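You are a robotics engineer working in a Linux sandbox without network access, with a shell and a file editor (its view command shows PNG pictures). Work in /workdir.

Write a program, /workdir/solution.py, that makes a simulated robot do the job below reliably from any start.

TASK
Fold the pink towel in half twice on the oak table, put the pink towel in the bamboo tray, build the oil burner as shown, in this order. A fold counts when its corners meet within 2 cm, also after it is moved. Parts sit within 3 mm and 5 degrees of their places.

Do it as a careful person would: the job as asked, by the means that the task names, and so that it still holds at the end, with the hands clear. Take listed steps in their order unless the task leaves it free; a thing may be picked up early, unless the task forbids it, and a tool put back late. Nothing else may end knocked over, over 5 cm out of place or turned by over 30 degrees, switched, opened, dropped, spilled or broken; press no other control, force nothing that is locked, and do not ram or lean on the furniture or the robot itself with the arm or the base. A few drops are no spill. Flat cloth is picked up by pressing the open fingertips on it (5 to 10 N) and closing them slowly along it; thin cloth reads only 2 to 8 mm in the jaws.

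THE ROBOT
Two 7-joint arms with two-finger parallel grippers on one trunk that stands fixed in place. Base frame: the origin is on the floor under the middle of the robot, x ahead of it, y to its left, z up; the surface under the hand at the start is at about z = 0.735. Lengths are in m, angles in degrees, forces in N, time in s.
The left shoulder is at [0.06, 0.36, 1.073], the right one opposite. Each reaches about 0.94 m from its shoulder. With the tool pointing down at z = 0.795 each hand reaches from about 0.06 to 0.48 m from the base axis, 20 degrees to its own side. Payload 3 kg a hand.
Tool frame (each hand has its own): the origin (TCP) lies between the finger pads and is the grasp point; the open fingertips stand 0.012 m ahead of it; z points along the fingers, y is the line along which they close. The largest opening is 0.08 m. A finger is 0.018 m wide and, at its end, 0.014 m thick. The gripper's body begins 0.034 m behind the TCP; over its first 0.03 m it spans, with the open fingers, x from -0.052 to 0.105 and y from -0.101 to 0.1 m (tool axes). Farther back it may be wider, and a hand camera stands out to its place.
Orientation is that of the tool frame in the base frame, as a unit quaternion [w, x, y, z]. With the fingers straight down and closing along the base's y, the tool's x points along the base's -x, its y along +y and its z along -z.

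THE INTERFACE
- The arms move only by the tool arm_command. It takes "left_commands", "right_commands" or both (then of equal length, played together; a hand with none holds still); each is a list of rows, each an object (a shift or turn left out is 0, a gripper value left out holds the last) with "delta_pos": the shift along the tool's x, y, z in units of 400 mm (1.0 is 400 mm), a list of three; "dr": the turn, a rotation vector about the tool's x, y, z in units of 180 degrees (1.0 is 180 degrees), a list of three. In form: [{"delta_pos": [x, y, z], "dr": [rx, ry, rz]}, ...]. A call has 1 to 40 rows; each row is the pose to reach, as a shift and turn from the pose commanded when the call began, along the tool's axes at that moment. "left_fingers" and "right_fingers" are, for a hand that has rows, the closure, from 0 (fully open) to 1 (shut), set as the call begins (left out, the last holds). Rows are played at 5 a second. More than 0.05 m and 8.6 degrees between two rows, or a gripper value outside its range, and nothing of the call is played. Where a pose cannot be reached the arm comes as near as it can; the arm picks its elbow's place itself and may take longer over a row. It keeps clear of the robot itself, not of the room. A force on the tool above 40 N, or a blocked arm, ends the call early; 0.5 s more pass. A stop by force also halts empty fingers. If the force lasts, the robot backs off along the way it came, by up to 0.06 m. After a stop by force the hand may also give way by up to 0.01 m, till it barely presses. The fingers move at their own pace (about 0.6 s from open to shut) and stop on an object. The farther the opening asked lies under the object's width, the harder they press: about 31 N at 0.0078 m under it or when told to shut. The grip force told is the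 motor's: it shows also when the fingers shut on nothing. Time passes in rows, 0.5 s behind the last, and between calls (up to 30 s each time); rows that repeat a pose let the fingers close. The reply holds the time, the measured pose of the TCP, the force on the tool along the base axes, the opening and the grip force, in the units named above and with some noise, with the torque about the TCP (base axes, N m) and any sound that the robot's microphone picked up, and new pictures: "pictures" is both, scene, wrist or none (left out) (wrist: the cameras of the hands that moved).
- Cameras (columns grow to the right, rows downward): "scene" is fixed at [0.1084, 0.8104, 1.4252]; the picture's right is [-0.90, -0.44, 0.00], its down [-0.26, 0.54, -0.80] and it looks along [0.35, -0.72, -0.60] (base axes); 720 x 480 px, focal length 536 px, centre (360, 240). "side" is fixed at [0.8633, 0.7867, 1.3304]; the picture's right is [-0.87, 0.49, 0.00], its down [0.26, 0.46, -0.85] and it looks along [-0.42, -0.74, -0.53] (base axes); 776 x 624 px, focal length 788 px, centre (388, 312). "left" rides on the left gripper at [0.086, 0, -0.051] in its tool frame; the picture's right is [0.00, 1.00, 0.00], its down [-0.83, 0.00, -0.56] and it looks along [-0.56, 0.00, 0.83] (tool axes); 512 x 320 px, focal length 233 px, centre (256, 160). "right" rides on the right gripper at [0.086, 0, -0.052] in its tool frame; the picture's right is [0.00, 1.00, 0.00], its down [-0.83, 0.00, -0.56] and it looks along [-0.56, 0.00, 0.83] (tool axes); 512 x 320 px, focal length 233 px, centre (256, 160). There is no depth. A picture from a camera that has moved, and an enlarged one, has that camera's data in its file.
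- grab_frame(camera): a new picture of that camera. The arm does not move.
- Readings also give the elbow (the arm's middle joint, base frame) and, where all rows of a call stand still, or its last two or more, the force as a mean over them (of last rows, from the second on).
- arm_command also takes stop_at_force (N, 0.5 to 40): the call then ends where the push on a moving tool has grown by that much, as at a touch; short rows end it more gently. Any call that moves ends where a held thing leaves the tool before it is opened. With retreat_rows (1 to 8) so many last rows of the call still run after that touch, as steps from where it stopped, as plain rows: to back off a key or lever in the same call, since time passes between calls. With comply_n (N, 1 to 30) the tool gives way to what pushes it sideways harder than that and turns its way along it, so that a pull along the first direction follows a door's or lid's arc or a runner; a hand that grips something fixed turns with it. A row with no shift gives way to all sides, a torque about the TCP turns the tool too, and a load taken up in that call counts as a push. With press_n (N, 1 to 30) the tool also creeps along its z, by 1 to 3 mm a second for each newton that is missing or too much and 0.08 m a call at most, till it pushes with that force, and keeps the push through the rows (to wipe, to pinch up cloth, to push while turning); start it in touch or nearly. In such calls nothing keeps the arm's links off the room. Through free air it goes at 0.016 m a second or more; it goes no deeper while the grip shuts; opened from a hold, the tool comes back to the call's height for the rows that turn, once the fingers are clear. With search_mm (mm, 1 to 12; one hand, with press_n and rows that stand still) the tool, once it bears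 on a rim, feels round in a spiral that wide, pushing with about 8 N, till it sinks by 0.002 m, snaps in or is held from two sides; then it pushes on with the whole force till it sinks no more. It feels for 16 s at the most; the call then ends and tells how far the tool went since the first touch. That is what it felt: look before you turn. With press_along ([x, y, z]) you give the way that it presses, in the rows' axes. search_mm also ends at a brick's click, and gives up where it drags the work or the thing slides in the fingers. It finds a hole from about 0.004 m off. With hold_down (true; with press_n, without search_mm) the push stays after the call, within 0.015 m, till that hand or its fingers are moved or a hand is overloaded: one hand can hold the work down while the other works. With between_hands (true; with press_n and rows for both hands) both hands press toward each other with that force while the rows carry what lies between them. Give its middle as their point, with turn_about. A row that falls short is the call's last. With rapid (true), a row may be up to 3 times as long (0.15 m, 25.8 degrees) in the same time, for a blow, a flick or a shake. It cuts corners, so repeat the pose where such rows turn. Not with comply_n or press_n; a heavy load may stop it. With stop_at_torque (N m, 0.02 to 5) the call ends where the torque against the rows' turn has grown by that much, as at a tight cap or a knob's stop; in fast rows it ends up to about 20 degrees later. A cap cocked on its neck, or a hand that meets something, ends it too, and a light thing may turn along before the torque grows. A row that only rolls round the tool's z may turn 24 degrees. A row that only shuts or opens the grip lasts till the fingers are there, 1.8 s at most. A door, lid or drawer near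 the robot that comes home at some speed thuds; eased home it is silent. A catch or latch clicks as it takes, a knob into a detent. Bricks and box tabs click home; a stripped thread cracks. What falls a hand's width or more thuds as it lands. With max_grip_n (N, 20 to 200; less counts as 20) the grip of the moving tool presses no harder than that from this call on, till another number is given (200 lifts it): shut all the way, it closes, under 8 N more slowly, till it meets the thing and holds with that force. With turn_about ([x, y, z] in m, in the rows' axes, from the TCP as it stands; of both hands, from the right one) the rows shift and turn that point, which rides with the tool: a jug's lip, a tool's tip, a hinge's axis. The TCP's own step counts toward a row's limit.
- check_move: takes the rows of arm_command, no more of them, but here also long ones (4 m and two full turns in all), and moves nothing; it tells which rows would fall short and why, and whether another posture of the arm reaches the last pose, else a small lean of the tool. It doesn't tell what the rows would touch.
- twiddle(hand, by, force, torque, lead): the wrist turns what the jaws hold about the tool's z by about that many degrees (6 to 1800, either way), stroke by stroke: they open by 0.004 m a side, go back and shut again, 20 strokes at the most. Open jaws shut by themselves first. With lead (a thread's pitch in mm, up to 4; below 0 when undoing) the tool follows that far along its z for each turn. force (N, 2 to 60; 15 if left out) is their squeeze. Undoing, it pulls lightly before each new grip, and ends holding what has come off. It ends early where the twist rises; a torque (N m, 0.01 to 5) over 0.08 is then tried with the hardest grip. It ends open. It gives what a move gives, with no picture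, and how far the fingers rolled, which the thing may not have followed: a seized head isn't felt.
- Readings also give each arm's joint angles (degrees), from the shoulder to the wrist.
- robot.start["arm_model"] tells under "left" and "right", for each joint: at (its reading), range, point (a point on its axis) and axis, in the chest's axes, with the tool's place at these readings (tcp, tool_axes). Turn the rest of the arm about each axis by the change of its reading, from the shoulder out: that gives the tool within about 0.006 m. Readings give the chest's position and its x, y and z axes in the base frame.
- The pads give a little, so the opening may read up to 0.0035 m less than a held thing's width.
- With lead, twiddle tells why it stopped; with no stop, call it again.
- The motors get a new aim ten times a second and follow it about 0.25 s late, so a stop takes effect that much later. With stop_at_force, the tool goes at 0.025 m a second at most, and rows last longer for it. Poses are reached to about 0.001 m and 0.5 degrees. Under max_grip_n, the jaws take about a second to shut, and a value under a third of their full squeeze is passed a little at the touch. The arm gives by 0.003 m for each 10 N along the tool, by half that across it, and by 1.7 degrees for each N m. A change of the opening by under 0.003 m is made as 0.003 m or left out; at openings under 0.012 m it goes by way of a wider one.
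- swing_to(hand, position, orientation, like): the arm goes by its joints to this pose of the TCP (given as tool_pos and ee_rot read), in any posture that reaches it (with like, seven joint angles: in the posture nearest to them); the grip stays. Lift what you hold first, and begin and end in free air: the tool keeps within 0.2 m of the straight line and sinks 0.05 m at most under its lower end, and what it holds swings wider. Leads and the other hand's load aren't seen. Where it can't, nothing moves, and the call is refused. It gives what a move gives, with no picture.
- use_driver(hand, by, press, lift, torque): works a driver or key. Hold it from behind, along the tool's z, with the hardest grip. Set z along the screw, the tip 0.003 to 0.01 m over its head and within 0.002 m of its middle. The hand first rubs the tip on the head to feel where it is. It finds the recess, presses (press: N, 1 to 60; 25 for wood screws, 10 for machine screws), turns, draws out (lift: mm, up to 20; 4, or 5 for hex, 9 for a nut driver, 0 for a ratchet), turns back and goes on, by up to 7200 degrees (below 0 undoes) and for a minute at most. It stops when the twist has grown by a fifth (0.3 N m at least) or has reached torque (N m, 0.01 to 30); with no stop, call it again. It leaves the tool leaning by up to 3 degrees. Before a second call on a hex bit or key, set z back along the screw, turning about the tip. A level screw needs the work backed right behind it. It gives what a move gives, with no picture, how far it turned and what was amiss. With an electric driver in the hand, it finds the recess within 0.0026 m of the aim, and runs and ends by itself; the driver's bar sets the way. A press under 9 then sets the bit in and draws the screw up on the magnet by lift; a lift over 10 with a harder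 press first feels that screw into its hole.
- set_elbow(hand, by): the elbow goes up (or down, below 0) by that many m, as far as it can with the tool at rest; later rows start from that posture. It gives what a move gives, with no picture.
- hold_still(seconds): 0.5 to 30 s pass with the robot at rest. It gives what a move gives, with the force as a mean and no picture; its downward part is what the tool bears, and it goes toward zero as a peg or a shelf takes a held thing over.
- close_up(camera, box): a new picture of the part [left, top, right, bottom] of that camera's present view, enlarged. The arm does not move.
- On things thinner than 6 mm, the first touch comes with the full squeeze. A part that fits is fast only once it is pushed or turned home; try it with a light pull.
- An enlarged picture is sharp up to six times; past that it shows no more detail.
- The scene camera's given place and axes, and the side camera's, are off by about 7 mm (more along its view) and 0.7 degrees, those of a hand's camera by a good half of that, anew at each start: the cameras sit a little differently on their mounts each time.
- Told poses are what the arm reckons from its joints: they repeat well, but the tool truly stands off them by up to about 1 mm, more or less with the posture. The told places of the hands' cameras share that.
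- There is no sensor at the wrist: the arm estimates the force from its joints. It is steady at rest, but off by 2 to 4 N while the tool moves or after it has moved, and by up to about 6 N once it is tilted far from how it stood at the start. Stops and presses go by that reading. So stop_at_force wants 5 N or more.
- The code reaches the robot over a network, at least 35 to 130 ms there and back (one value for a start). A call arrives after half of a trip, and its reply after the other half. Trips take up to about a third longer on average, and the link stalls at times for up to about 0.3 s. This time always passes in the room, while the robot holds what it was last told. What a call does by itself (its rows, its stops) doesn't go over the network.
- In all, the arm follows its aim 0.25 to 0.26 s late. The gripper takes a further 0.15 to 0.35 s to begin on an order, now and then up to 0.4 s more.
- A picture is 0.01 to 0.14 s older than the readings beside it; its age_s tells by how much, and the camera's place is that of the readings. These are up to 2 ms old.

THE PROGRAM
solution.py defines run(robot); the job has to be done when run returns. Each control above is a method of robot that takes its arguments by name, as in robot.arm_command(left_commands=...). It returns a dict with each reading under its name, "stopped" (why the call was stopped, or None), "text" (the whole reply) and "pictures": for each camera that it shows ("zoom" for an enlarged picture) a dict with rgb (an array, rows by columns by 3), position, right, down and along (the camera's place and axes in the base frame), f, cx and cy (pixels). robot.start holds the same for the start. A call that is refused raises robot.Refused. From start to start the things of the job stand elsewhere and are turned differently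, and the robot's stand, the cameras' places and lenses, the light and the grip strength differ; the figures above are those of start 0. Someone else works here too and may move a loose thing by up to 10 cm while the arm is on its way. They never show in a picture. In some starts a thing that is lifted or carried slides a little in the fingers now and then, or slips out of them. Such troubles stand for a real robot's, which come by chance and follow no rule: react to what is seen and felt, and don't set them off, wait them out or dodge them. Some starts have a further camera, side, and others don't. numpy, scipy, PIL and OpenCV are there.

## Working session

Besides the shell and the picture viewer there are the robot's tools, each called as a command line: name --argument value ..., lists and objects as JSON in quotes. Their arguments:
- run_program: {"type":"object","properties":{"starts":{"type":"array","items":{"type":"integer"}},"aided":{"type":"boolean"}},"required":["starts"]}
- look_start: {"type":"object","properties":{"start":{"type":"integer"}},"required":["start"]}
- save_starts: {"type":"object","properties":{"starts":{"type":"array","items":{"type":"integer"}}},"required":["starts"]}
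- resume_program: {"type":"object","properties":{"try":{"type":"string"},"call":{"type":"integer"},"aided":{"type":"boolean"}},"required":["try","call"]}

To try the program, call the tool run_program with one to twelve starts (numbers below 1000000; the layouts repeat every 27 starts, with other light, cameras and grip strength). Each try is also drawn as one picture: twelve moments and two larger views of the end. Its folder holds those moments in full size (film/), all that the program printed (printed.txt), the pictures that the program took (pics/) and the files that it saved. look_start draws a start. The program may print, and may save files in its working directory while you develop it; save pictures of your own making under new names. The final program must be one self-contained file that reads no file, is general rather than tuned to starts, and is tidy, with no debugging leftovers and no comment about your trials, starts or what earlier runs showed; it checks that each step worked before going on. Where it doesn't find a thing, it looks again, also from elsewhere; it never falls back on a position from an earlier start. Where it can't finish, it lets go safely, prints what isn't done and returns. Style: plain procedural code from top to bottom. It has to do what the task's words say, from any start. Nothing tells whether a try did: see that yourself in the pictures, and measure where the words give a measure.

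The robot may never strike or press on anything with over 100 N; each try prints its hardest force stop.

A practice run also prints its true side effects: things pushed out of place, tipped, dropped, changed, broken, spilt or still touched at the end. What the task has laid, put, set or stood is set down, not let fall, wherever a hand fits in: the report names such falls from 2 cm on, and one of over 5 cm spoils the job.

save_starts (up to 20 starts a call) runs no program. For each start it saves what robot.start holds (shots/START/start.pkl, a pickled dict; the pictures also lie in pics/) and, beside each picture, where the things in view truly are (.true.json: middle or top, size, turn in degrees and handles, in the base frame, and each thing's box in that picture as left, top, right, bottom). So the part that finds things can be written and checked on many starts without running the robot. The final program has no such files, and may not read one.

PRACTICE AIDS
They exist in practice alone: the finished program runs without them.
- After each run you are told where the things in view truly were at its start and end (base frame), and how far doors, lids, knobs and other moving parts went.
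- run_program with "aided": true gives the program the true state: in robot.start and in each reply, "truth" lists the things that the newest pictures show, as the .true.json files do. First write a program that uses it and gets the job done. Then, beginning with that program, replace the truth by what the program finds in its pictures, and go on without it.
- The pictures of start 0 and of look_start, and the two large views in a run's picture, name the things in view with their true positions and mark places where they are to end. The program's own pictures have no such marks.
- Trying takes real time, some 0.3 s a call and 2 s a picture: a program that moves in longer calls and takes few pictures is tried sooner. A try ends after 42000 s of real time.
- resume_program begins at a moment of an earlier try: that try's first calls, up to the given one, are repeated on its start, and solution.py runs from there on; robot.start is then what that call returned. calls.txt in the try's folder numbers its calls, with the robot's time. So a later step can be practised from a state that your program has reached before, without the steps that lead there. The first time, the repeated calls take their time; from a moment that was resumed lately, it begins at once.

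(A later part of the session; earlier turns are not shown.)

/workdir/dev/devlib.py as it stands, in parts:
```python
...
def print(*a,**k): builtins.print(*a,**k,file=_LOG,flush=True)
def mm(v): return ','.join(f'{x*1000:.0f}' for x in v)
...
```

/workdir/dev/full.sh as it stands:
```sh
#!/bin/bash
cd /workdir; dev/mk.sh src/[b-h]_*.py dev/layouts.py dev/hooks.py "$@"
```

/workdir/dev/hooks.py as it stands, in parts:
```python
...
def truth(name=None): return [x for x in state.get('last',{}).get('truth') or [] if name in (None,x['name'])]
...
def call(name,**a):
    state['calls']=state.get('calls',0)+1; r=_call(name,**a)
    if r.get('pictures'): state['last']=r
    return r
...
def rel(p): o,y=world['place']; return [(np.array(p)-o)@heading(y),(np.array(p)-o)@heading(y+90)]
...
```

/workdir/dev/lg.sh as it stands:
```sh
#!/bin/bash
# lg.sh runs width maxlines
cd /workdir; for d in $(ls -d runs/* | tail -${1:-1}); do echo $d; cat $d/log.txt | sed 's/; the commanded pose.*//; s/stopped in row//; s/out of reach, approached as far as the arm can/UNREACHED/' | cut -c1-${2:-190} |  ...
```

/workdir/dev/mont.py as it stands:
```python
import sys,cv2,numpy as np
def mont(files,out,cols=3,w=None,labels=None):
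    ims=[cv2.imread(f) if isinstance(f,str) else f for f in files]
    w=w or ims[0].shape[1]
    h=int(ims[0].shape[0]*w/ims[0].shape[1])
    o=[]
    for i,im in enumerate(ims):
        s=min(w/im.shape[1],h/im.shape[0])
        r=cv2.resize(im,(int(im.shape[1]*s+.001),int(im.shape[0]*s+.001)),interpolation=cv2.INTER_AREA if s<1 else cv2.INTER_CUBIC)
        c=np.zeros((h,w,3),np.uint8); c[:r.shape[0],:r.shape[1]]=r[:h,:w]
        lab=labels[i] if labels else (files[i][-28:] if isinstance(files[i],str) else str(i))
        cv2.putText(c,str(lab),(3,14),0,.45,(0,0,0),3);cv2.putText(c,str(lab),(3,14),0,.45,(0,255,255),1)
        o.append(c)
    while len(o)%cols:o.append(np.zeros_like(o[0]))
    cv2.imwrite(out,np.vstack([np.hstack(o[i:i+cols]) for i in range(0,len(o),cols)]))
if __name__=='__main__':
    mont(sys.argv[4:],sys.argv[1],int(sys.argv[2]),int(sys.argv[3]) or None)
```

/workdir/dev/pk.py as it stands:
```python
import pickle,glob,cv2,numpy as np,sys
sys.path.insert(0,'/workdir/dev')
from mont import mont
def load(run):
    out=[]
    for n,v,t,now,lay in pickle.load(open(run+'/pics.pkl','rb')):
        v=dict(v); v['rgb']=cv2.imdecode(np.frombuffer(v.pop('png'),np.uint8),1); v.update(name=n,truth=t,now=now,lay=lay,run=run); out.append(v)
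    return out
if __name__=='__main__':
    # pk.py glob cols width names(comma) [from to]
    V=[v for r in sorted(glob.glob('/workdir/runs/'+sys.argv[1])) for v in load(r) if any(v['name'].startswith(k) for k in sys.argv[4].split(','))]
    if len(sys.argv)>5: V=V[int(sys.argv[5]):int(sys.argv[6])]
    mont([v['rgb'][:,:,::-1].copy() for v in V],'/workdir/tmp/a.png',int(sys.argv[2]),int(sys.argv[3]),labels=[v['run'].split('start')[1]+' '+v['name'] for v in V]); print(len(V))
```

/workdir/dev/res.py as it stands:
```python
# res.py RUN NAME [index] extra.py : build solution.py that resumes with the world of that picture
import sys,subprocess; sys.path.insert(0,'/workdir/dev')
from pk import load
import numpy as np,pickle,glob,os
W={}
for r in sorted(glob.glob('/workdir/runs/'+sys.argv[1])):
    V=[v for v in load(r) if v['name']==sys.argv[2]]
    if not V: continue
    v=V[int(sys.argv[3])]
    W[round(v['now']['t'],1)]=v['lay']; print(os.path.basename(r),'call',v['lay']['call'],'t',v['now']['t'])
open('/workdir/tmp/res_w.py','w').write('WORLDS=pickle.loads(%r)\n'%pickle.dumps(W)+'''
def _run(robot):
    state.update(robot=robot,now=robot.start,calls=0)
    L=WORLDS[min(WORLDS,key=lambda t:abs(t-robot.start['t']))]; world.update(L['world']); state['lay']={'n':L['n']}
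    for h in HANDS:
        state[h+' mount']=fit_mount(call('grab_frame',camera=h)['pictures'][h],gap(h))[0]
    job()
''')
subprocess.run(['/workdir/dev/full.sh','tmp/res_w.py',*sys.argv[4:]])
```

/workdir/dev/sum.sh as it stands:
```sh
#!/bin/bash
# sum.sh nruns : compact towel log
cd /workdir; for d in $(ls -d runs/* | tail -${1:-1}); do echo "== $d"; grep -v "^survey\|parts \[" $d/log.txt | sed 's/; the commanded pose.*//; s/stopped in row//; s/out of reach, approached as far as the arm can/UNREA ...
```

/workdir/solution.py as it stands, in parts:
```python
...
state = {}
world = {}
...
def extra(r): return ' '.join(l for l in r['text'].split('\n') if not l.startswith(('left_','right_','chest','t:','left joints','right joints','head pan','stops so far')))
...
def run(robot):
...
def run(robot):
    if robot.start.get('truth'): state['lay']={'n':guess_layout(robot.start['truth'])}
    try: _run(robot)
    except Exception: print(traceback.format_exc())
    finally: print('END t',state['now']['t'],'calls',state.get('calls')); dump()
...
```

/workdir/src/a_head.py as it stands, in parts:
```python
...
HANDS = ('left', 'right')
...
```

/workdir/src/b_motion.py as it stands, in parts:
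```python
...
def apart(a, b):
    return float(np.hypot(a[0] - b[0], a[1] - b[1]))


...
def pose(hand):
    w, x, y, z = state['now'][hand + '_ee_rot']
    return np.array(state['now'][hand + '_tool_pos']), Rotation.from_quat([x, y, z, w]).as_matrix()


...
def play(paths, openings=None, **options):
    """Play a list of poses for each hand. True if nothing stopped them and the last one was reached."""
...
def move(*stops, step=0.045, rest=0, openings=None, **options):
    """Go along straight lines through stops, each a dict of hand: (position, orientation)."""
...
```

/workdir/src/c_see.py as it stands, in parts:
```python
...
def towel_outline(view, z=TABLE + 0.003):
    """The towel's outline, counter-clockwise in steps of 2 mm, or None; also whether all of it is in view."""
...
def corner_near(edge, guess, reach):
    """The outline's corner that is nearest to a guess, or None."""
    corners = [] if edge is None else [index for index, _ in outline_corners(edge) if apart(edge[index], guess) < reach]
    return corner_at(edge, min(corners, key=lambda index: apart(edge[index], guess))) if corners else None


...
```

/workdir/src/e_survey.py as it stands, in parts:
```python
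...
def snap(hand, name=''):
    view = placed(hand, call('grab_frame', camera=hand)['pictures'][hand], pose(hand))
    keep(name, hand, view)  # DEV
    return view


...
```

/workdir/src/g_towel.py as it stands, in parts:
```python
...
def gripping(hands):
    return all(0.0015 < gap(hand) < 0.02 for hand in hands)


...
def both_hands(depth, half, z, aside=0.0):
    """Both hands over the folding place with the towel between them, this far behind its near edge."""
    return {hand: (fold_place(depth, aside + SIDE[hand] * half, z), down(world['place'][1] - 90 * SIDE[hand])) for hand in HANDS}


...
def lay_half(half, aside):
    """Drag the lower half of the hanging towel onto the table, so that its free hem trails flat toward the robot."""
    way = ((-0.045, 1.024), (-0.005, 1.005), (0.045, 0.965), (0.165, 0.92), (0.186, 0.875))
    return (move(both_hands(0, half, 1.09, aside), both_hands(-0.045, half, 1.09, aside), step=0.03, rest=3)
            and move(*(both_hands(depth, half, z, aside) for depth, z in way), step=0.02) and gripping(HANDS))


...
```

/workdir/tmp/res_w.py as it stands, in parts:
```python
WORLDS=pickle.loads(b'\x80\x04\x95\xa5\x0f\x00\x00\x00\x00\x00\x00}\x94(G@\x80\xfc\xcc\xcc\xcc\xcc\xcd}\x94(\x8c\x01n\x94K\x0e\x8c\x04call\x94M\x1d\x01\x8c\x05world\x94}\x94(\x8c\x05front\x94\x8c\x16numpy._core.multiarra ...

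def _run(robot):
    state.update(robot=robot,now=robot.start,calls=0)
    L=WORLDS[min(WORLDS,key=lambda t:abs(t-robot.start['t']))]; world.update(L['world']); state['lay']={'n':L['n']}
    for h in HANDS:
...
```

run_program --starts '[9,14,0,1]' --aided true

```text
start 9: the program ran to its end; ended at 1252 s after 579 calls; force stops 0; side effects: none; picture: runs/051_start9/film.png
truly, at the start (base frame, m): pink towel middle [0.551, -0.072, 0.755], its own corners [[0.557, -0.003, 0.738], [0.43, -0.088, 0.738], [0.632, -0.184, 0.74], [0.612, 0.028, 0.738]], 32% lying open; oak table top [0.635, -0.09, 0.735], turned -90.0 degrees; bamboo tray top [0.495, -0.435, 0.74], turned -90.0 degrees; burner base middle [0.639, 0.158, 0.746], turned -91.0 degrees; unlit tealight middle [0.477, 0.103, 0.747], turned -171.0 degrees; burner chimney middle [0.54, 0.225, 0.773], turned -91.0 degrees; oil dish middle [0.407, 0.398, 0.745], turned -107.0 degrees; geranium oil bottle middle [0.376, 0.122, 0.765], turned -135.0 degrees; geranium oil bottle middle [0.47, 0.206, 0.769], turned -174.0 degrees; burner parts tray middle [0.561, 0.17, 0.739], turned -91.0 degrees; oil burner leaflet middle [0.844, -0.188, 0.868], turned -93.0 degrees; bamboo tray middle [0.495, -0.435, 0.745], turned -90.0 degrees
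truly, at the end (base frame, m): pink towel middle [0.576, -0.108, 0.745], its own corners [[0.672, -0.252, 0.738], [0.395, -0.042, 0.74], [0.518, 0.113, 0.769], [0.564, -0.255, 0.738]], 53% lying open; oak table top [0.635, -0.09, 0.735], turned -90.0 degrees; bamboo tray top [0.495, -0.435, 0.74], turned -90.0 degrees; burner base middle [0.641, 0.16, 0.746], turned -92.0 degrees; unlit tealight middle [0.518, 0.17, 0.747], turned -152.0 degrees; burner chimney middle [0.535, 0.325, 0.769], turned -91.0 degrees; oil dish middle [0.407, 0.398, 0.745], turned -107.0 degrees; geranium oil bottle middle [0.376, 0.245, 0.765], turned -136.0 degrees; geranium oil bottle middle [0.479, 0.25, 0.769], turned -175.0 degrees; bamboo tray middle [0.495, -0.435, 0.745], turned -90.0 degrees

start 14: the program ran to its end; ended at 1985 s after 936 calls; force stops 1, the hardest at 40 N; side effects: none; picture: runs/051_start14/film.png
truly, at the start (base frame, m): pink towel middle [0.593, 0.058, 0.754], its own corners [[0.547, 0.117, 0.738], [0.511, -0.036, 0.738], [0.724, 0.027, 0.74], [0.595, 0.181, 0.751]], 32% lying open; oak table top [0.635, 0.06, 0.735], turned -90.0 degrees; bamboo tray top [0.495, -0.285, 0.74], turned -90.0 degrees; burner base middle [0.618, 0.281, 0.746], turned -89.0 degrees; unlit tealight middle [0.499, 0.272, 0.747], turned 32.0 degrees; burner chimney middle [0.517, 0.343, 0.773], turned -89.0 degrees; oil dish middle [0.338, 0.194, 0.745], turned 5.0 degrees; geranium oil bottle middle [0.365, 0.315, 0.765], turned 80.0 degrees; geranium oil bottle middle [0.386, 0.573, 0.765], turned -41.0 degrees; bamboo tray middle [0.495, -0.285, 0.745], turned -90.0 degrees; burner parts tray middle [0.54, 0.289, 0.739], turned -89.0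 degrees; oil burner leaflet middle [0.839, 0.116, 0.868], turned -92.0 degrees
truly, at the end (base frame, m): pink towel middle [0.569, -0.014, 0.749], its own corners [[0.553, -0.06, 0.749], [0.369, -0.131, 0.757], [0.591, -0.158, 0.772], [0.631, 0.201, 0.767]], 38% lying open; oak table top [0.635, 0.06, 0.735], turned -90.0 degrees; bamboo tray top [0.495, -0.285, 0.74], turned -90.0 degrees; burner base middle [0.618, 0.281, 0.746], turned -89.0 degrees; unlit tealight middle [0.496, 0.323, 0.747], turned 22.0 degrees; burner chimney middle [0.516, 0.442, 0.769], turned -88.0 degrees; oil dish middle [0.456, 0.502, 0.745], turned -134.0 degrees; geranium oil bottle middle [0.397, 0.422, 0.765], turned 81.0 degrees; geranium oil bottle middle [0.386, 0.573, 0.765], turned -41.0 degrees; face scrub tube middle [0.564, -0.712, 1.125], turned -179.0 degrees; face scrub tube middle [0.647, -0.71, 1.125], turned -179.0 degrees; face scrub tube middle [0.562, -0.771, 1.125], turned -178.0 degrees; face scrub tube middle [0.476, -0.773, 1.125], turned 178.0 degrees; face scrub tube middle [0.725, -0.711, 1.125], turned 179.0 degrees; face scrub tube middle [0.646, -0.773, 1.125], turned 178.0 degrees; face scrub tube middle [0.728, -0.773, 1.125], turned -178.0 degrees

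start 0: the program ran to its end; ended at 464 s after 208 calls; force stops 0; side effects: none; picture: runs/051_start0/film.png
truly, at the start (base frame, m): pink towel middle [0.484, -0.147, 0.753], its own corners [[0.47, -0.075, 0.738], [0.367, -0.191, 0.738], [0.59, -0.236, 0.739], [0.556, -0.022, 0.741]], 35% lying open; oak table top [0.585, -0.09, 0.735], turned -90.0 degrees; bamboo tray top [0.445, -0.435, 0.74], turned -90.0 degrees; burner base middle [0.614, 0.238, 0.746], turned -92.0 degrees; unlit tealight middle [0.39, 0.401, 0.743], turned -6.0 degrees; burner chimney middle [0.358, -0.028, 0.769], turned 52.0 degrees; oil dish middle [0.312, 0.264, 0.745], turned 124.0 degrees; geranium oil bottle middle [0.543, 0.287, 0.769], turned 17.0 degrees; geranium oil bottle middle [0.442, 0.479, 0.765], turned 49.0 degrees; oil burner leaflet middle [0.792, -0.172, 0.868], turned -92.0 degrees; burner parts tray middle [0.536, 0.251, 0.739], turned -92.0 degrees; bamboo tray middle [0.445, -0.435, 0.745], turned -90.0 degrees; succulent middle [0.908, 0.45, 0.824], turned -90.0 degrees
truly, at the end (base frame, m): pink towel middle [0.491, -0.088, 0.745], its own corners [[0.473, -0.085, 0.738], [0.378, -0.276, 0.738], [0.507, -0.261, 0.751], [0.487, 0.05, 0.774]], 51% lying open; oak table top [0.585, -0.09, 0.735], turned -90.0 degrees; bamboo tray top [0.445, -0.435, 0.74], turned -90.0 degrees; burner base middle [0.614, 0.238, 0.746], turned -92.0 degrees; unlit tealight middle [0.39, 0.401, 0.743], turned -6.0 degrees; burner chimney middle [0.444, 0.251, 0.773], turned 52.0 degrees; oil dish middle [0.312, 0.264, 0.745], turned 124.0 degrees; geranium oil bottle middle [0.543, 0.287, 0.769], turned 17.0 degrees; geranium oil bottle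 middle [0.442, 0.479, 0.765], turned 49.0 degrees; bamboo tray middle [0.445, -0.435, 0.745], turned -90.0 degrees; face scrub tube middle [0.597, -0.86, 1.125], turned -179.0 degrees; burner parts tray middle [0.536, 0.251, 0.739], turned -92.0 degrees; face scrub tube middle [0.676, -0.86, 1.125], turned 179.0 degrees

start 1: the program ran to its end; ended at 527 s after 272 calls; force stops 0; side effects: none; picture: runs/051_start1/film.png
truly, at the start (base frame, m): pink towel middle [0.536, 0.004, 0.754], its own corners [[0.547, 0.069, 0.738], [0.411, -0.007, 0.738], [0.619, -0.118, 0.739], [0.653, 0.107, 0.739]], 34% lying open; oak table top [0.585, 0.01, 0.735], turned -90.0 degrees; bamboo tray top [0.445, -0.335, 0.74], turned -90.0 degrees; burner base middle [0.513, 0.345, 0.746], turned -90.0 degrees; unlit tealight middle [0.645, 0.399, 0.743], turned 32.0 degrees; burner chimney middle [0.366, 0.42, 0.773], turned 127.0 degrees; oil dish middle [0.405, 0.155, 0.745], turned 31.0 degrees; geranium oil bottle middle [0.413, 0.292, 0.769], turned 34.0 degrees; geranium oil bottle middle [0.333, 0.206, 0.765], turned -178.0 degrees; burner parts tray middle [0.435, 0.355, 0.739], turned -90.0 degrees; oil burner leaflet middle [0.785, 0.061, 0.868], turned -81.0 degrees; bamboo tray middle [0.445, -0.335, 0.745], turned -90.0 degrees
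truly, at the end (base frame, m): pink towel middle [0.461, -0.327, 0.753], its own corners [[0.546, -0.399, 0.743], [0.538, -0.409, 0.768], [0.554, -0.406, 0.752], [0.55, -0.404, 0.747]], 25% lying open; oak table top [0.585, 0.01, 0.735], turned -90.0 degrees; bamboo tray top [0.445, -0.335, 0.74], turned -90.0 degrees; burner base middle [0.513, 0.345, 0.746], turned -90.0 degrees; unlit tealight middle [0.645, 0.399, 0.743], turned 32.0 degrees; burner chimney middle [0.366, 0.42, 0.773], turned 127.0 degrees; oil dish middle [0.625, 0.291, 0.745], turned 35.0 degrees; geranium oil bottle middle [0.405, 0.332, 0.769], turned 34.0 degrees; geranium oil bottle middle [0.425, 0.492, 0.765], turned 178.0 degrees; burner parts tray middle [0.435, 0.355, 0.739], turned -90.0 degrees; bamboo tray middle [0.445, -0.335, 0.745], turned -90.0 degrees; rose toner bottle middle [0.534, -0.766, 0.832], turned 142.0 degrees; rose toner bottle middle [0.458, -0.763, 0.832], turned 167.0 degrees; rose toner bottle middle [0.606, -0.767, 0.832], turned 168.0 degrees; rose toner bottle middle [0.679, -0.763, 0.832], turned -171.0 degrees; hand cream tube middle [0.359, -0.757, 0.812], turned -178.0 degrees
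truly, parts that move: till cash key slides from 0 (shut) to 2 (open) mm: -0 at the start, -0 to -0 on the way, -0 at the end
```

```bash
cd /workdir && dev/sum.sh 4 130 50
```

```text
== runs/051_start0
@36 t=61.4 spread: open 0.35 109,20 -8,-82 208,-154 201,62
 hem 1.96 181,-197 203,62 len 259 q 0.44 0.66 BB
 l -1,2 (0.4) @44 bite gap 3.8 z 750
 r -3,6 (0.9) @52 bite gap 5.3 z 750
 @55 taut 305 gaps 3.5,4.9
 @63 one r 125,-174 dir 62 true 2
 r 0,2 (1.6) @70 bite gap 14.0 z 753
 @73 taut 443 gaps 3.2,10.5
 @80 one r 90,-64 dir 12 true 1
 r -1,0 (0.6) @87 bite gap 5.9 z 750
 @90 taut 348 gaps 3.2,5.3
@99 t=193.2 spread: open 0.52 112,13 11,-174 145,-173 143,144
 @99 one l 10,-175 dir 51 true 2
 l -0,-0 (0.7) @106 bite gap 1.0 z 752
 unwind l [4, 12, 4, 97, -1, 71, 8] to l [8, 12, -1, 97, 0, 71, 7]
@114 t=227.5 spread: open 0.52 112,12 14,-173 139,-173 143,144
 @114 one l 13,-173 dir 54 true 1
 l 0,-0 (1.0) @121 bite gap 0.7 z 752
@126 t=256.7 spread: open 0.52 112,12 15,-177 137,-173 143,143
 @126 one l 14,-177 dir 53 true 1
 l -1,-1 (0.6) @133 bite gap 0.7 z 752
@138 t=286.6 spread: open 0.51 113,11 11,-174 137,-172 142,143
 @138 one l 10,-174 dir 54 true 1
 l -1,-2 (0.6) @145 bite gap 1.4 z 752
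@150 t=317.8 spread: open 0.52 113,11 8,-173 137,-172 142,143
 @150 one l 8,-174 dir 54 true 1
 l -1,-0 (1.0) @157 bite gap 0.3 z 752
@162 t=349.1 spread: open 0.52 113,11 6,-173 134,-171 142,143
 @162 one l 6,-174 dir 53 true 0
 l -0,-0 (0.7) @169 bite gap 1.4 z 752
@174 t=380.3 spread: open 0.52 112,11 1,-171 131,-171 142,143
 @174 one l 1,-171 dir 52 true 1
 l -1,-0 (0.6) @181 bite gap 1.0 z 752
@186 t=411.9 spread: open 0.51 112,11 -3,-169 127,-170 142,143
 @186 one l -2,-170 dir 52 true 1
 l -1,-0 (0.8) @193 bite gap 0.0 z 752
@198 t=439.6 spread: open 0.51 112,10 -1,-171 126,-168 142,142
 @198 one l -1,-172 dir 52 true 1
 l -1,-0 (0.5) @205 bite gap 0.0 z 752
Not done: the towel could not be folded
END t 463.7 calls 208
== runs/051_start1
@58 t=96.2 spread: open 0.34 209,71 71,-0 275,-118 316,106
 hem 2.74 251,-139 318,108 len 255 q 0.84 0.77 -B
 @58 one l 251,-139 dir 92 true 32
 l -6,-9 (0.9) @66 bite gap 3.9 z 750
 @74 one r 173,-22 dir 125 true 65
 r -2,2 (0.8) @81 bite gap 7.5 z 750
 @84 taut 292 gaps 3.6,7.0
 @92 one l 26,-4 dir -29 true 5
 l 1,1 (0.5) @99 bite gap 5.7 z 747
 @102 taut 387 gaps 5.7,6.8
 @110 one r 145,-178 dir 102 true 2
 r -0,0 (0.3) @117 bite gap 5.2 z 751
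 @120 taut 480 gaps 4.7,4.9
 @127 one r 89,-80 dir 9 true 1
 r 0,-0 (0.4) @134 bite gap 4.4 z 751
 @137 taut 361 gaps 4.7,4.2
@146 t=284.5 spread: open 0.88 -10,-179 14,214 241,209 200,-179
 hem 2.98 12,220 -10,-181 len 401 q 0.95 0.78 PB
 l 0,-5 (1.0) l [10, 22, 6, 153, -85, 3, 7] @156 edge gap 5.2 z 751
 r 1,1 (0.7) @163 bite gap 7.0 z 750
 @166 taut 353 gaps 4.9,6.5
@175 t=347.5 spread: open 0.76 190,-172 179,214 17,226 30,-171
 hem 3.08 16,228 30,-172 len 400 q 0.94 0.97 PP
 l 0,0 (0.2) l [-78, -39, 128, 154, 96, 26, -127] @185 edge gap 3.4 z 750
 r 0,2 (0.3) r [31, 23, -7, 154, -46, -2, -26] @194 edge gap 4.7 z 751
 [@195 3 (left hand): the held thing left the tool]
 unwind l [-110, -42, 96, 94, 42, 84, -18] to l [9, 12, -2, 97, 1, 71, 7]
@205 t=400.4 spread: open 0.75 176,-176 176,212 18,215 20,-173
 hem 3.16 17,215 19,-174 len 389 q 0.97 1.00 PP
 l -1,-1 (0.4) l [38, 22, -18, 158, -53, -6, -10] @215 edge gap 6.8 z 750
 r 1,1 (0.8) r [19, 23, 1, 151, -68, 2, -3] @224 edge gap 4.7 z 751
 @226 taut 354 gaps 6.2,4.7
 half ['7,195 err -2,1', '7,-202 err -1,-2']
@237 STRIP top-bottom L -3,-12,20 R -3,2,7
 box 415,153 fill 0.94
 spot D 71 room 14 r 1,0 (0.2) @246 edge gap 7.5 z 753
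 top -7,10 rim gap 43
@253 PACKET spread 10 : -6,3,4 -4,-1,9 4,4,28 | centre-tray -33,259
 box 204,155 fill 0.94
 r -2,1 (0.6) r [0, 24, 22, 152, -63, 10, 40] @262 bite gap 12.5 z 750
@269 PACKET spread 16 : 4,-5,4 8,-7,9 -8,-10,25 | centre-tray 15,7
 box 210,158 fill 0.91
 unwind r [-121, -22, 120, 96, 20, 74, -5] to r [7, 12, 1, 97, 0, 71, 8]
END t 526.5 calls 272
== runs/051_start14
@55 dish l yaws -40,100 pitch 10 [@62 6 (left hand): the held thing left the tool]
 unwind l [27, 12, -22, 97, 5, 71, 4] to l [10, 12, -2, 97, 0, 71, 7]
@92 t=158.5 spread: open 0.32 194,98 177,-58 380,30 234,168
 hem 1.67 400,-7 236,181 len 249 q 0.33 0.76 --
 hem 1.41 152,133 179,-55 len 190 q 0.60 0.33 BB
 @92 one l 152,133 dir -55 true 55
 l -2,-8 (0.8) @100 bite gap 8.5 z 756
 @108 one r 111,-125 dir 60 true 3
 r 3,5 (1.2) @115 bite gap 3.1 z 748
 @118 taut 420 gaps 6.4,3.0
 @125 one r 100,-130 dir 25 true 2
 r -0,1 (0.7) @132 bite gap 4.5 z 750
 @135 taut 420 gaps 6.4,4.4
 @143 one l 57,101 dir -75 true 74
 l 2,-1 (1.5) @150 bite gap 3.9 z 754
 @153 taut 465 gaps 3.9,4.3
 @160 one r 114,-83 dir 22 true 1
 r -0,-0 (0.4) @167 bite gap 4.2 z 750
 @170 taut 390 gaps 3.9,3.9
@179 t=341.5 spread: open 0.39 305,201 245,-161 74,-97 196,55
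@181 t=342.8 spread: open 0.39 305,201 245,-161 74,-97 196,55
@183 t=344.0 spread: open 0.39 305,201 245,-161 74,-97 196,55
 @183 one l 77,-94 dir 13 true 5
 l 3,4 (0.8) @190 bite gap 4.0 z 754
 @198 one r 170,-80 dir 114 true 48
 r -7,3 (0.7) @205 bite gap 6.3 z 755
 @208 taut 352 gaps 3.6,6.0
 @216 one l 102,41 dir -112 true 65
 l -0,-3 (0.9) @223 bite gap 8.0 z 747
 @226 taut 377 gaps 7.8,5.4
 @234 one r 143,-85 dir 97 true 66
 r -2,1 (0.7) @241 bite gap 4.5 z 748
 @244 taut 373 gaps 7.6,4.5
 @252 one l 50,74 dir -65 true 70
 l 1,-6 (0.8) l [-1, 31, 29, 141, -54, 18, 12] @259 bite gap 7.6 z 753
 @262 taut 425 gaps 6.3,4.5
 @269 one r 182,-119 dir -5 true 8
 r 1,-0 (0.6) @276 bite gap 6.9 z 757
 @279 taut 378 gaps 6.2,5.3
 unwind l [-32, 16, 45, 97, -12, 72, 15] to l [9, 12, -2, 97, 1, 71, 7]
@292 t=582.9 spread: open 0.37 123,-99 247,101 188,67 294,-165
 @292 one l 125,-96 dir 14 true 3
 l -1,-1 (1.1) @299 bite gap 3.9 z 751
 @307 one r 157,-109 dir 115 true 42
 r -4,5 (1.4) @314 bite gap 4.8 z 754
 @317 taut 361 gaps 3.4,4.6
 @325 one l 21,72 dir -89 true 56
 l 0,-9 (0.4) @332 bite gap 8.1 z 750
 @335 taut 432 gaps 7.9,4.6
 @342 one r 164,-110 dir 20 true 3
== runs/051_start9
@69 t=113.1 spread: open 0.32 205,77 68,8 257,-112 263,101
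 hem 1.39 229,-141 268,93 len 237 q 0.38 0.45 BB
 l 1,-3 (1.7) @77 bite gap 6.1 z 755
 r -2,3 (1.0) @85 bite gap 5.3 z 751
 @88 taut 278 gaps 5.0,5.0
 @96 one r 104,-123 dir 76 true 1
 r 0,-0 (0.8) @103 bite gap 3.8 z 750
 @106 taut 326 gaps 4.8,3.4
 @114 one l 17,99 dir -59 true 4
 l 2,-1 (0.9) @121 bite gap 4.0 z 750
 @124 taut 480 gaps 3.4,3.2
 @131 one r 104,-70 dir 17 true 1
 r -0,-1 (0.3) @138 bite gap 4.8 z 750
 @141 taut 349 gaps 3.4,4.6
@150 t=290.9 spread: open 0.36 170,-67 37,-170 198,-166 231,205
 @150 one l 249,-158 dir 147 true 52
 l 2,-4 (1.1) @157 bite gap 2.9 z 756
@163 t=323.8 spread: open 0.35 167,-73 37,-171 193,-170 224,196
 @163 one l 281,-111 dir 154 true 106
 l 9,-8 (1.6) @170 bite gap 4.2 z 756
 @178 one r 7,74 dir 53 true 4
 r 0,-2 (0.7) @185 bite gap 4.4 z 750
 @188 taut 286 gaps 2.9,4.2
 @196 one l 96,73 dir -36 true 52
 l 2,-2 (0.6) @203 bite gap 10.3 z 753
 @206 taut 415 gaps 9.2,4.2
 @214 one r 70,-89 dir 86 true 1
 r -1,-1 (0.3) @221 bite gap 4.4 z 750
 @224 taut 306 gaps 8.8,4.2
 @232 one l 103,110 dir -93 true 2
 l 1,-1 (0.8) @239 bite gap 4.8 z 750
 @242 taut 479 gaps 4.4,4.2
 @249 one r 92,-87 dir 21 true 2
 r 0,-1 (0.8) @256 bite gap 6.3 z 751
 @259 taut 359 gaps 4.4,3.2
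@268 t=558.3 spread: open 0.88 -3,211 -8,-186 215,-182 223,209
@270 t=559.8 spread: open 0.88 -3,211 -8,-186 215,-182 223,209
 hem 2.95 -3,214 -6,-183 len 397 q 0.87 0.92 PP
 l -1,-1 (0.5) l [-92, -30, 151, 148, 66, 10, -88] @280 edge gap 4.6 z 750
 r -2,-1 (0.4) r [12, 22, 15, 160, 50, -10, -125] @289 edge gap 5.5 z 750
 @291 taut 353 gaps 4.4,5.3
 half ['25,201 err -23,2', '26,-200 err -20,-3']
 unwind l [-114, -29, 109, 95, 28, 77, -10] to l [8, 12, -1, 97, 0, 71, 7]
@306 STRIP top-bottom L -26,-10,9 R -16,2,15
 box 426,147 fill 0.92
 spot D 55 room 2 r 2,-7 (2.8) @315 edge gap 8.0 z 757
 top 2,16 rim gap 43
@322 PACKET spread 37 : -16,1,13 -14,-8,29 -33,17,43 | centre-tray -35,271
 box 213,157 fill 0.87
 r -4,3 (1.4) @331 bite gap 10.5 z 760
```

```bash
cd /workdir && python3 dev/pk.py '051_start14' 5 320 tip,spread 0 20; tail -22 runs/051_start9/log.txt | cut -c1-150
```

```text
20
  l shift -0,-1 (1.1) @501 bite gap 1.1 z 752
@506 t=1079.3 spread: open 0.52 288,-185 45,54 188,195 182,-175
  @506 one l 46,56 dir -3 true 3
  l shift -1,-2 (0.4) @513 bite gap 0.0 z 752
@518 t=1105.5 spread: open 0.52 288,-185 43,56 184,195 182,-175
  @518 one l 45,58 dir -4 true 3
  l shift -2,-2 (0.5) @525 bite gap 0.8 z 752
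@530 t=1135.6 spread: open 0.53 288,-185 42,59 184,196 182,-175
  @530 one l 43,62 dir -3 true 3
  l shift -1,-2 (0.8) @537 bite gap 1.5 z 752
@542 t=1164.2 spread: open 0.53 288,-185 41,54 186,198 180,-174
  @542 one l 42,57 dir -2 true 3
  l shift -1,-2 (0.8) @549 bite gap 1.3 z 751
@554 t=1194.5 spread: open 0.52 288,-185 41,59 183,197 180,-174
  @554 one l 42,61 dir -3 true 2
  l shift -2,-2 (0.9) @561 bite gap 1.5 z 752
@566 t=1222.9 spread: open 0.53 288,-185 39,56 183,197 180,-174
  @566 one l 41,58 dir -3 true 3
  l shift -2,-2 (0.2) @573 bite gap 0.0 z 752
Not done: the towel could not be folded
  unwind l [38, 14, -34, 97, 9, 72, 2]     to l [9, 12, -2, 97, 0, 71, 7]
END t 1251.9 calls 579
```

View /workdir/tmp/a.png

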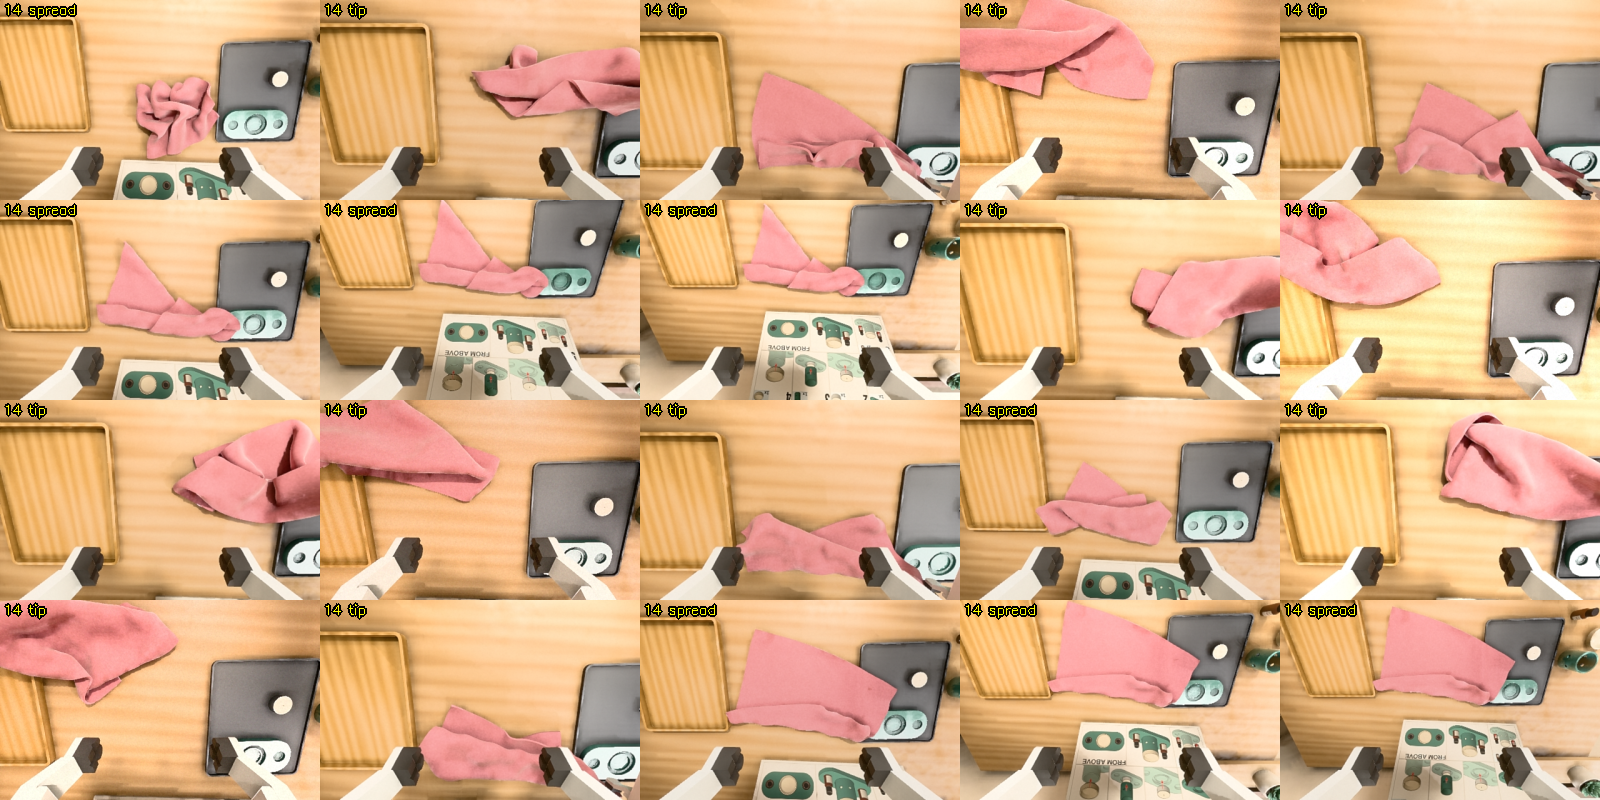

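```bash
cd /workdir && python3 - <<'E'
import sys; sys.path.insert(0,'dev')
from pk import *
V=load('runs/051_start9'); i=[k for k,v in enumerate(V) if v['name']=='half'][0]
W=[V[i-3],V[i],V[i+1],V[i+2]]
U=load('runs/051_start1'); W+=[v for v in U if v['name']=='half']
mont([v['rgb'][:,:,::-1].copy() for v in W],'tmp/a.png',3,500,labels=[v['name'] for v in W])
for v in W[1:3]+W[4:]: print([t['own_corners'] for t in v['truth'] if t['name']=='pink towel'],v['now']['t'],v['now']['left_tool_pos'],v['now']['right_tool_pos'])
E
sed -n 289,300p runs/051_start9/calls.txt | cut -c1-140; sed -n 225,232p runs/051_start1/calls.txt | cut -c1-140
```

```text
[[[0.523, 0.11, 0.867], [0.571, -0.274, 0.863], [0.434, -0.297, 0.738], [0.385, 0.096, 0.738]]] 609.1 [0.5267, 0.093, 0.8746] [0.5706, -0.2559, 0.8754]
[[[0.523, 0.11, 0.867], [0.571, -0.274, 0.863], [0.434, -0.297, 0.738], [0.385, 0.096, 0.738]]] 609.1 [0.5267, 0.093, 0.8746] [0.5706, -0.2559, 0.8754]
[[[0.355, -0.209, 0.738], [0.343, 0.185, 0.738], [0.52, 0.186, 0.877], [0.531, -0.2, 0.863]]] 446.5 [0.5189, 0.1739, 0.8754] [0.5314, -0.1784, 0.8756]
[[[0.355, -0.209, 0.738], [0.343, 0.185, 0.738], [0.521, 0.187, 0.876], [0.531, -0.2, 0.863]]] 446.5 [0.5189, 0.1739, 0.8754] [0.5314, -0.1784, 0.8756]
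289 597.4 s arm_command
290 600.3 s arm_command
291 601.8 s arm_command
292 604.2 s arm_command
293 609.1 s arm_command
294 609.2 s grab_frame
295 609.4 s grab_frame
296 612.1 s arm_command
297 613.4 s arm_command
298 614.8 s arm_command
299 616.3 s arm_command
300 617.3 s arm_command
225 437.4 s arm_command
226 439.4 s arm_command
227 441.7 s arm_command
228 446.5 s arm_command
229 446.5 s grab_frame
230 446.6 s grab_frame
231 449.4 s arm_command
232 450.5 s arm_command
```

View /workdir/tmp/a.png

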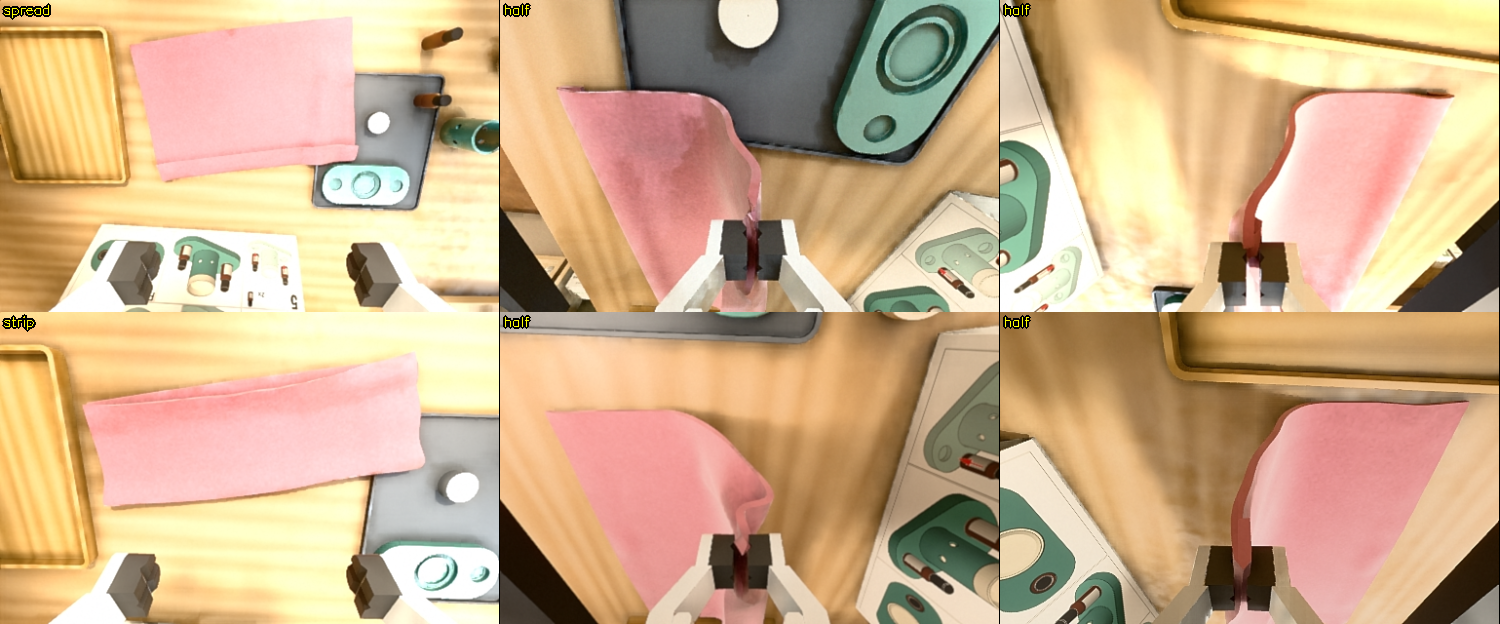

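```bash
cd /workdir && grep -H -A1 "^  half" runs/02[4-9]*/log.txt runs/030*/log.txt runs/051*/log.txt | grep -v '^--' | sed 's/runs.//; s/.log.txt//; s/top-bottom//' | grep "half\|STRIP" | paste - - | sed 's/\t[0-9]*_start[0-9]*-/ /' | cut -c1-130; grep -h "spread: open 0.[6-9]" runs/02[6-9]*/log.txt runs/030*/log.txt | cut -d: -f2
```

```text
026_start8:  half ['13,185 err -2,-0', '9,-209 err -2,1'] @117 STRIP  L 6,-9,20 R -4,2,6
027_start14:  half ['30,202 err -2,2', '-10,-190 err -4,1'] @136 STRIP  L 3,-12,26 R 1,2,13
027_start8:  half ['4,211 err -3,1', '-12,-188 err -2,-0']	028_start14:  half ['16,191 err -2,2', '37,-205 err -2,-1']
028_start14:  half ['5,187 err -23,-0', '11,-201 err -3,-1'] @187 STRIP  L -4,-9,8 R -1,-4,11
028_start2:  half ['16,223 err -3,2', '-9,-172 err -1,2']	028_start2:  half ['11,222 err -3,3', '-2,-174 err -2,3']
028_start2-@161 STRIP  L 4,5,13 R -7,20,11	028_start8:  half ['10,190 err -22,-0', '15,-202 err -30,-1']
028_start8-@147 STRIP  L -29,-6,0 R -60,6,0	030_start14:  half ['-2,188 err -4,1', '2,-203 err -4,1']
030_start14-@269 STRIP  L -13,-7,11 R -6,-2,6	030_start2:  half ['12,210 err -3,2', '-16,-183 err -3,3']
030_start2-@114 STRIP  L -1,-12,13 R 4,2,10	030_start5:  half ['12,206 err -2,1', '-13,-185 err -8,2']
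030_start5-@95 STRIP  L 0,-10,18 R 1,2,11	030_start8:  half ['8,207 err -0,1', '-12,-191 err -1,-1']
030_start8-@143 STRIP  L -5,-11,9 R 5,2,15	030_start9:  half ['8,224 err -5,0', '-27,-171 err -4,-0']
051_start1:  half ['7,195 err -2,1', '7,-202 err -1,-2'] @237 STRIP  L -3,-12,20 R -3,2,7
051_start9:  half ['25,201 err -23,2', '26,-200 err -20,-3']	
 open 0.87 4,181 71,-164 291,-184 289,178
 open 0.87 3,181 71,-164 291,-183 289,179
 open 0.86 3,180 71,-164 291,-183 289,179
 open 0.86 3,180 71,-164 291,-183 290,179
 open 0.86 3,180 71,-164 291,-183 290,179
 open 0.86 3,180 71,-164 291,-184 290,179
 open 0.86 3,180 71,-164 291,-184 290,179
 open 0.86 3,180 71,-164 291,-183 290,179
 open 0.86 3,180 71,-164 291,-183 290,179
 open 0.89 -8,154 24,-216 293,-134 288,169
 open 0.91 1,171 20,-214 291,-169 292,169
 open 0.88 19,178 45,-207 309,-120 311,168
 open 0.88 253,192 264,-199 41,-208 23,186
 open 0.89 11,170 17,-213 278,-176 306,159
 open 0.89 15,178 13,-213 277,-161 298,168
 open 0.96 -1,191 -9,-202 273,-158 289,183
 open 0.94 -1,188 -8,-197 273,-158 290,183
 open 0.86 16,178 48,-207 308,-119 299,174
 open 0.88 258,193 278,-199 52,-208 25,186
 open 0.87 24,190 21,-170 296,-174 309,175
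 open 0.87 24,190 21,-170 296,-174 309,175
 open 0.93 -12,184 49,-206 269,-169 279,205
 open 0.9 -22,181 12,-210 264,-152 276,186
 open 0.9 -22,181 12,-210 264,-152 276,186
 open 0.91 16,186 40,-206 310,-135 306,187
 open 0.97 23,187 18,-200 311,-198 315,175
 open 0.97 23,187 18,-200 311,-198 315,175
 open 0.6 70,179 8,-114 266,-93 231,184
 open 0.64 207,156 226,-156 3,-143 136,35
 open 0.8 16,212 30,-181 224,-184 205,207
 open 0.86 198,206 218,-178 -6,-168 16,228
```

```bash
cd /workdir && cat > dev/z5.py <<'E'
def job():
    half=apart(pose('left')[0],pose('right')[0])/2
    for name,way,step,rest in WAYS:
        o=[]
        for dz in (0,-0.016,-0.008,0.008,0.016,0):
            move(both_hands(0.1,half,1.0),both_hands(0.1,half,1.07),step=0.035)
            move(both_hands(0, half, 1.09), both_hands(-0.045, half, 1.09), step=0.03, rest=rest)
            move(*(both_hands(d, half, z+dz) for d, z in way), step=step)
            call('grab_frame',camera='left'); c=np.array(truth('pink towel')[0]['own_corners']); c=c[np.argsort(c[:,2])[:2]]; c=c[np.argsort(-c[:,1])]
            s=[corner_near(towel_outline(snap(h,'x'))[0],p,0.05) for h,p in zip(HANDS,c)]
            o.append(f"{dz*1000:.0f}: "+' '.join(mm([rel(p)[0]])+('?' if k is None else 'T' if apart(k[0],p)>.009 else '') for p,k in zip(c,s)))
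        print(name,' | '.join(o), gripping(HANDS))
WAYS=(('old',((-0.045, 1.024), (-0.005, 1.005), (0.045, 0.965), (0.165, 0.92), (0.186, 0.875)),0.02,3),
('B',((-0.045, 1.04), (-0.005, 1.02), (0.045, 0.985), (0.09,0.955), (0.18, 0.92), (0.195, 0.875)),0.02,3),
)
E
python3 dev/res.py '051_start9' hover 0 dev/z5.py >/dev/null; python3 - <<'E'
import sys,pickle; sys.path.insert(0,'/workdir/dev')
from pk import load
V=load('/workdir/runs/051_start9'); print([v['lay']['call'] for v in V if v['name']=='half'])
E
python3 dev/res.py '051_start9' half 0 dev/z5.py; grep -n "fit_mount(call" tmp/res_w.py
```

```text
[294, 295]
051_start9 call 294 t 609.1
7:        state[h+' mount']=fit_mount(call('grab_frame',camera=h)['pictures'][h],gap(h))[0]
```

```bash
cd /workdir && cat > dev/res.py <<'E'
# res.py RUN NAME index extra.py : build solution.py that resumes with the world of that picture
import sys,subprocess; sys.path.insert(0,'/workdir/dev')
from pk import load
import numpy as np,pickle,glob,os
W={}
for r in sorted(glob.glob('/workdir/runs/'+sys.argv[1])):
    A=load(r); V=[v for v in A if v['name']==sys.argv[2]]
    if not V: continue
    v=V[int(sys.argv[3])]; M={}
    for u in A:
        p,R=u['tool']; al=np.array([-0.5623,0,0.8269]); ri=R.T@u['right']
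        M[u['hand']+' mount']=np.r_[R.T@(u['position']-p),np.arcsin(np.cross([0,1,0],ri)@al)]
    W[round(v['now']['t'],1)]=dict(v['lay'],M=M,joints=None); print(os.path.basename(r),'call',v['lay']['call'],'t',v['now']['t'])
open('/workdir/tmp/res_w.py','w').write('WORLDS=pickle.loads(%r)\n'%pickle.dumps(W)+'''
def _run(robot):
    state.update(robot=robot,now=robot.start,calls=0)
    L=WORLDS[min(WORLDS,key=lambda t:abs(t-robot.start['t']))]; world.update(L['world']); state['lay']={'n':L['n']}; state.update(L['M'])
    robot.start=dict(robot.start,**{'left_joint angles':[7,7,6,108,-1,65,13],'right_joint angles':[7,7,5,110,-1,63,12]})
    job()
''')
subprocess.run(['/workdir/dev/full.sh','tmp/res_w.py',*sys.argv[4:]])
E
python3 dev/res.py '051_start9' half 0 dev/z5.py
```

```text
051_start9 call 294 t 609.1
```

resume_program --try "051_start9" --call 291 --aided true

```text
start 9: the program ran to its end; ended at 725 s after 72 calls; force stops 0; side effects: gt towel is still touched; picture: runs/052_start9/film.png
truly, at the start (base frame, m): pink towel middle [0.551, -0.072, 0.755], its own corners [[0.557, -0.003, 0.738], [0.43, -0.088, 0.738], [0.632, -0.184, 0.74], [0.612, 0.028, 0.738]], 32% lying open; oak table top [0.635, -0.09, 0.735], turned -90.0 degrees; bamboo tray top [0.495, -0.435, 0.74], turned -90.0 degrees; burner base middle [0.639, 0.158, 0.746], turned -91.0 degrees; unlit tealight middle [0.477, 0.103, 0.747], turned -171.0 degrees; burner chimney middle [0.54, 0.225, 0.773], turned -91.0 degrees; oil dish middle [0.407, 0.398, 0.745], turned -107.0 degrees; geranium oil bottle middle [0.376, 0.122, 0.765], turned -135.0 degrees; geranium oil bottle middle [0.47, 0.206, 0.769], turned -174.0 degrees; burner parts tray middle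 [0.561, 0.17, 0.739], turned -91.0 degrees; oil burner leaflet middle [0.844, -0.188, 0.868], turned -93.0 degrees; bamboo tray middle [0.495, -0.435, 0.745], turned -90.0 degrees
truly, at the end (base frame, m): pink towel middle [0.506, -0.09, 0.777], its own corners [[0.531, 0.111, 0.867], [0.58, -0.275, 0.863], [0.45, -0.297, 0.738], [0.401, 0.096, 0.738]], 58% lying open; oak table top [0.635, -0.09, 0.735], turned -90.0 degrees; bamboo tray top [0.495, -0.435, 0.74], turned -90.0 degrees; burner base middle [0.639, 0.158, 0.746], turned -91.0 degrees; unlit tealight middle [0.515, 0.166, 0.747], turned -151.0 degrees; burner chimney middle [0.535, 0.325, 0.769], turned -91.0 degrees; oil dish middle [0.407, 0.398, 0.745], turned -107.0 degrees; geranium oil bottle middle [0.376, 0.245, 0.765], turned -136.0 degrees; geranium oil bottle middle [0.475, 0.245, 0.769], turned -174.0 degrees; burner parts tray middle [0.561, 0.17, 0.739], turned -91.0 degrees; bamboo tray middle [0.495, -0.435, 0.745], turned -90.0 degrees; oil burner leaflet middle [0.844, -0.188, 0.868], turned -93.0 degrees
```

```bash
cd /workdir && dev/lg.sh 1 200 20
```

```text
runs/052_start9
old 0: 47T 44T | -16: 32T 30T | -8: 38T 38T | 8: 55T 49T | 16: 65T 60T | 0: 46T 44T True
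B 0: 63T 62T | -16: 44T 42T | -8: 50T 50T | 8: 70T 66T | 16: 81T 72T | 0: 63T 62T True
END t 724.4 calls 72
```

```bash
cd /workdir && cat > dev/z5.py <<'E'
def job():
    half=apart(pose('left')[0],pose('right')[0])/2
    def test(name):
        lay_half(half,0)
        call('grab_frame',camera='left'); c=np.array(truth('pink towel')[0]['own_corners']); c=c[np.argsort(c[:,2])[:2]]; c=c[np.argsort(-c[:,1])]
        s=[corner_near(towel_outline(snap(h,'x'))[0],p,0.05) for h,p in zip(HANDS,c)]
        print(name,' '.join(mm([rel(p)[0]])+('?' if k is None else 'T' if apart(k[0],p)>.009 else '') for p,k in zip(c,s)),gripping(HANDS))
        move(both_hands(0.1,half,1.0),both_hands(0.1,half,1.07),step=0.035)
    call('close_up',camera='scene',box=[200,100,560,340])
    def shake(rows,**o):
        P=[both_hands(d,half,z) for d,z in rows]; play({h:[p[h] for p in P] for h in HANDS},**o)
    shake([(0.14,1.07),(0.1,1.07),(0.06,1.07),(0.1,1.07)]*2+[(0.1,1.07)]*5); test('slow x')
    shake([(0.145,1.07),(0.1,1.07)]*3+[(0.1,1.07)]*5); test('fast x')
    shake([(0.1,1.115),(0.1,1.07)]*3+[(0.1,1.07)]*5); test('fast z')
    shake([(0.16,1.07),(0.16,1.07),(0.04,1.07),(0.04,1.07)]*2+[(0.1,1.07)]*8,rapid=True); test('rapid x')
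    shake([(0.1,1.2),(0.1,1.2),(0.1,1.06),(0.1,1.06)]*2+[(0.1,1.07)]*8,rapid=True); test('rapid z')
E
python3 dev/res.py '051_start9' half 0 dev/z5.py
```

```text
051_start9 call 294 t 609.1
```

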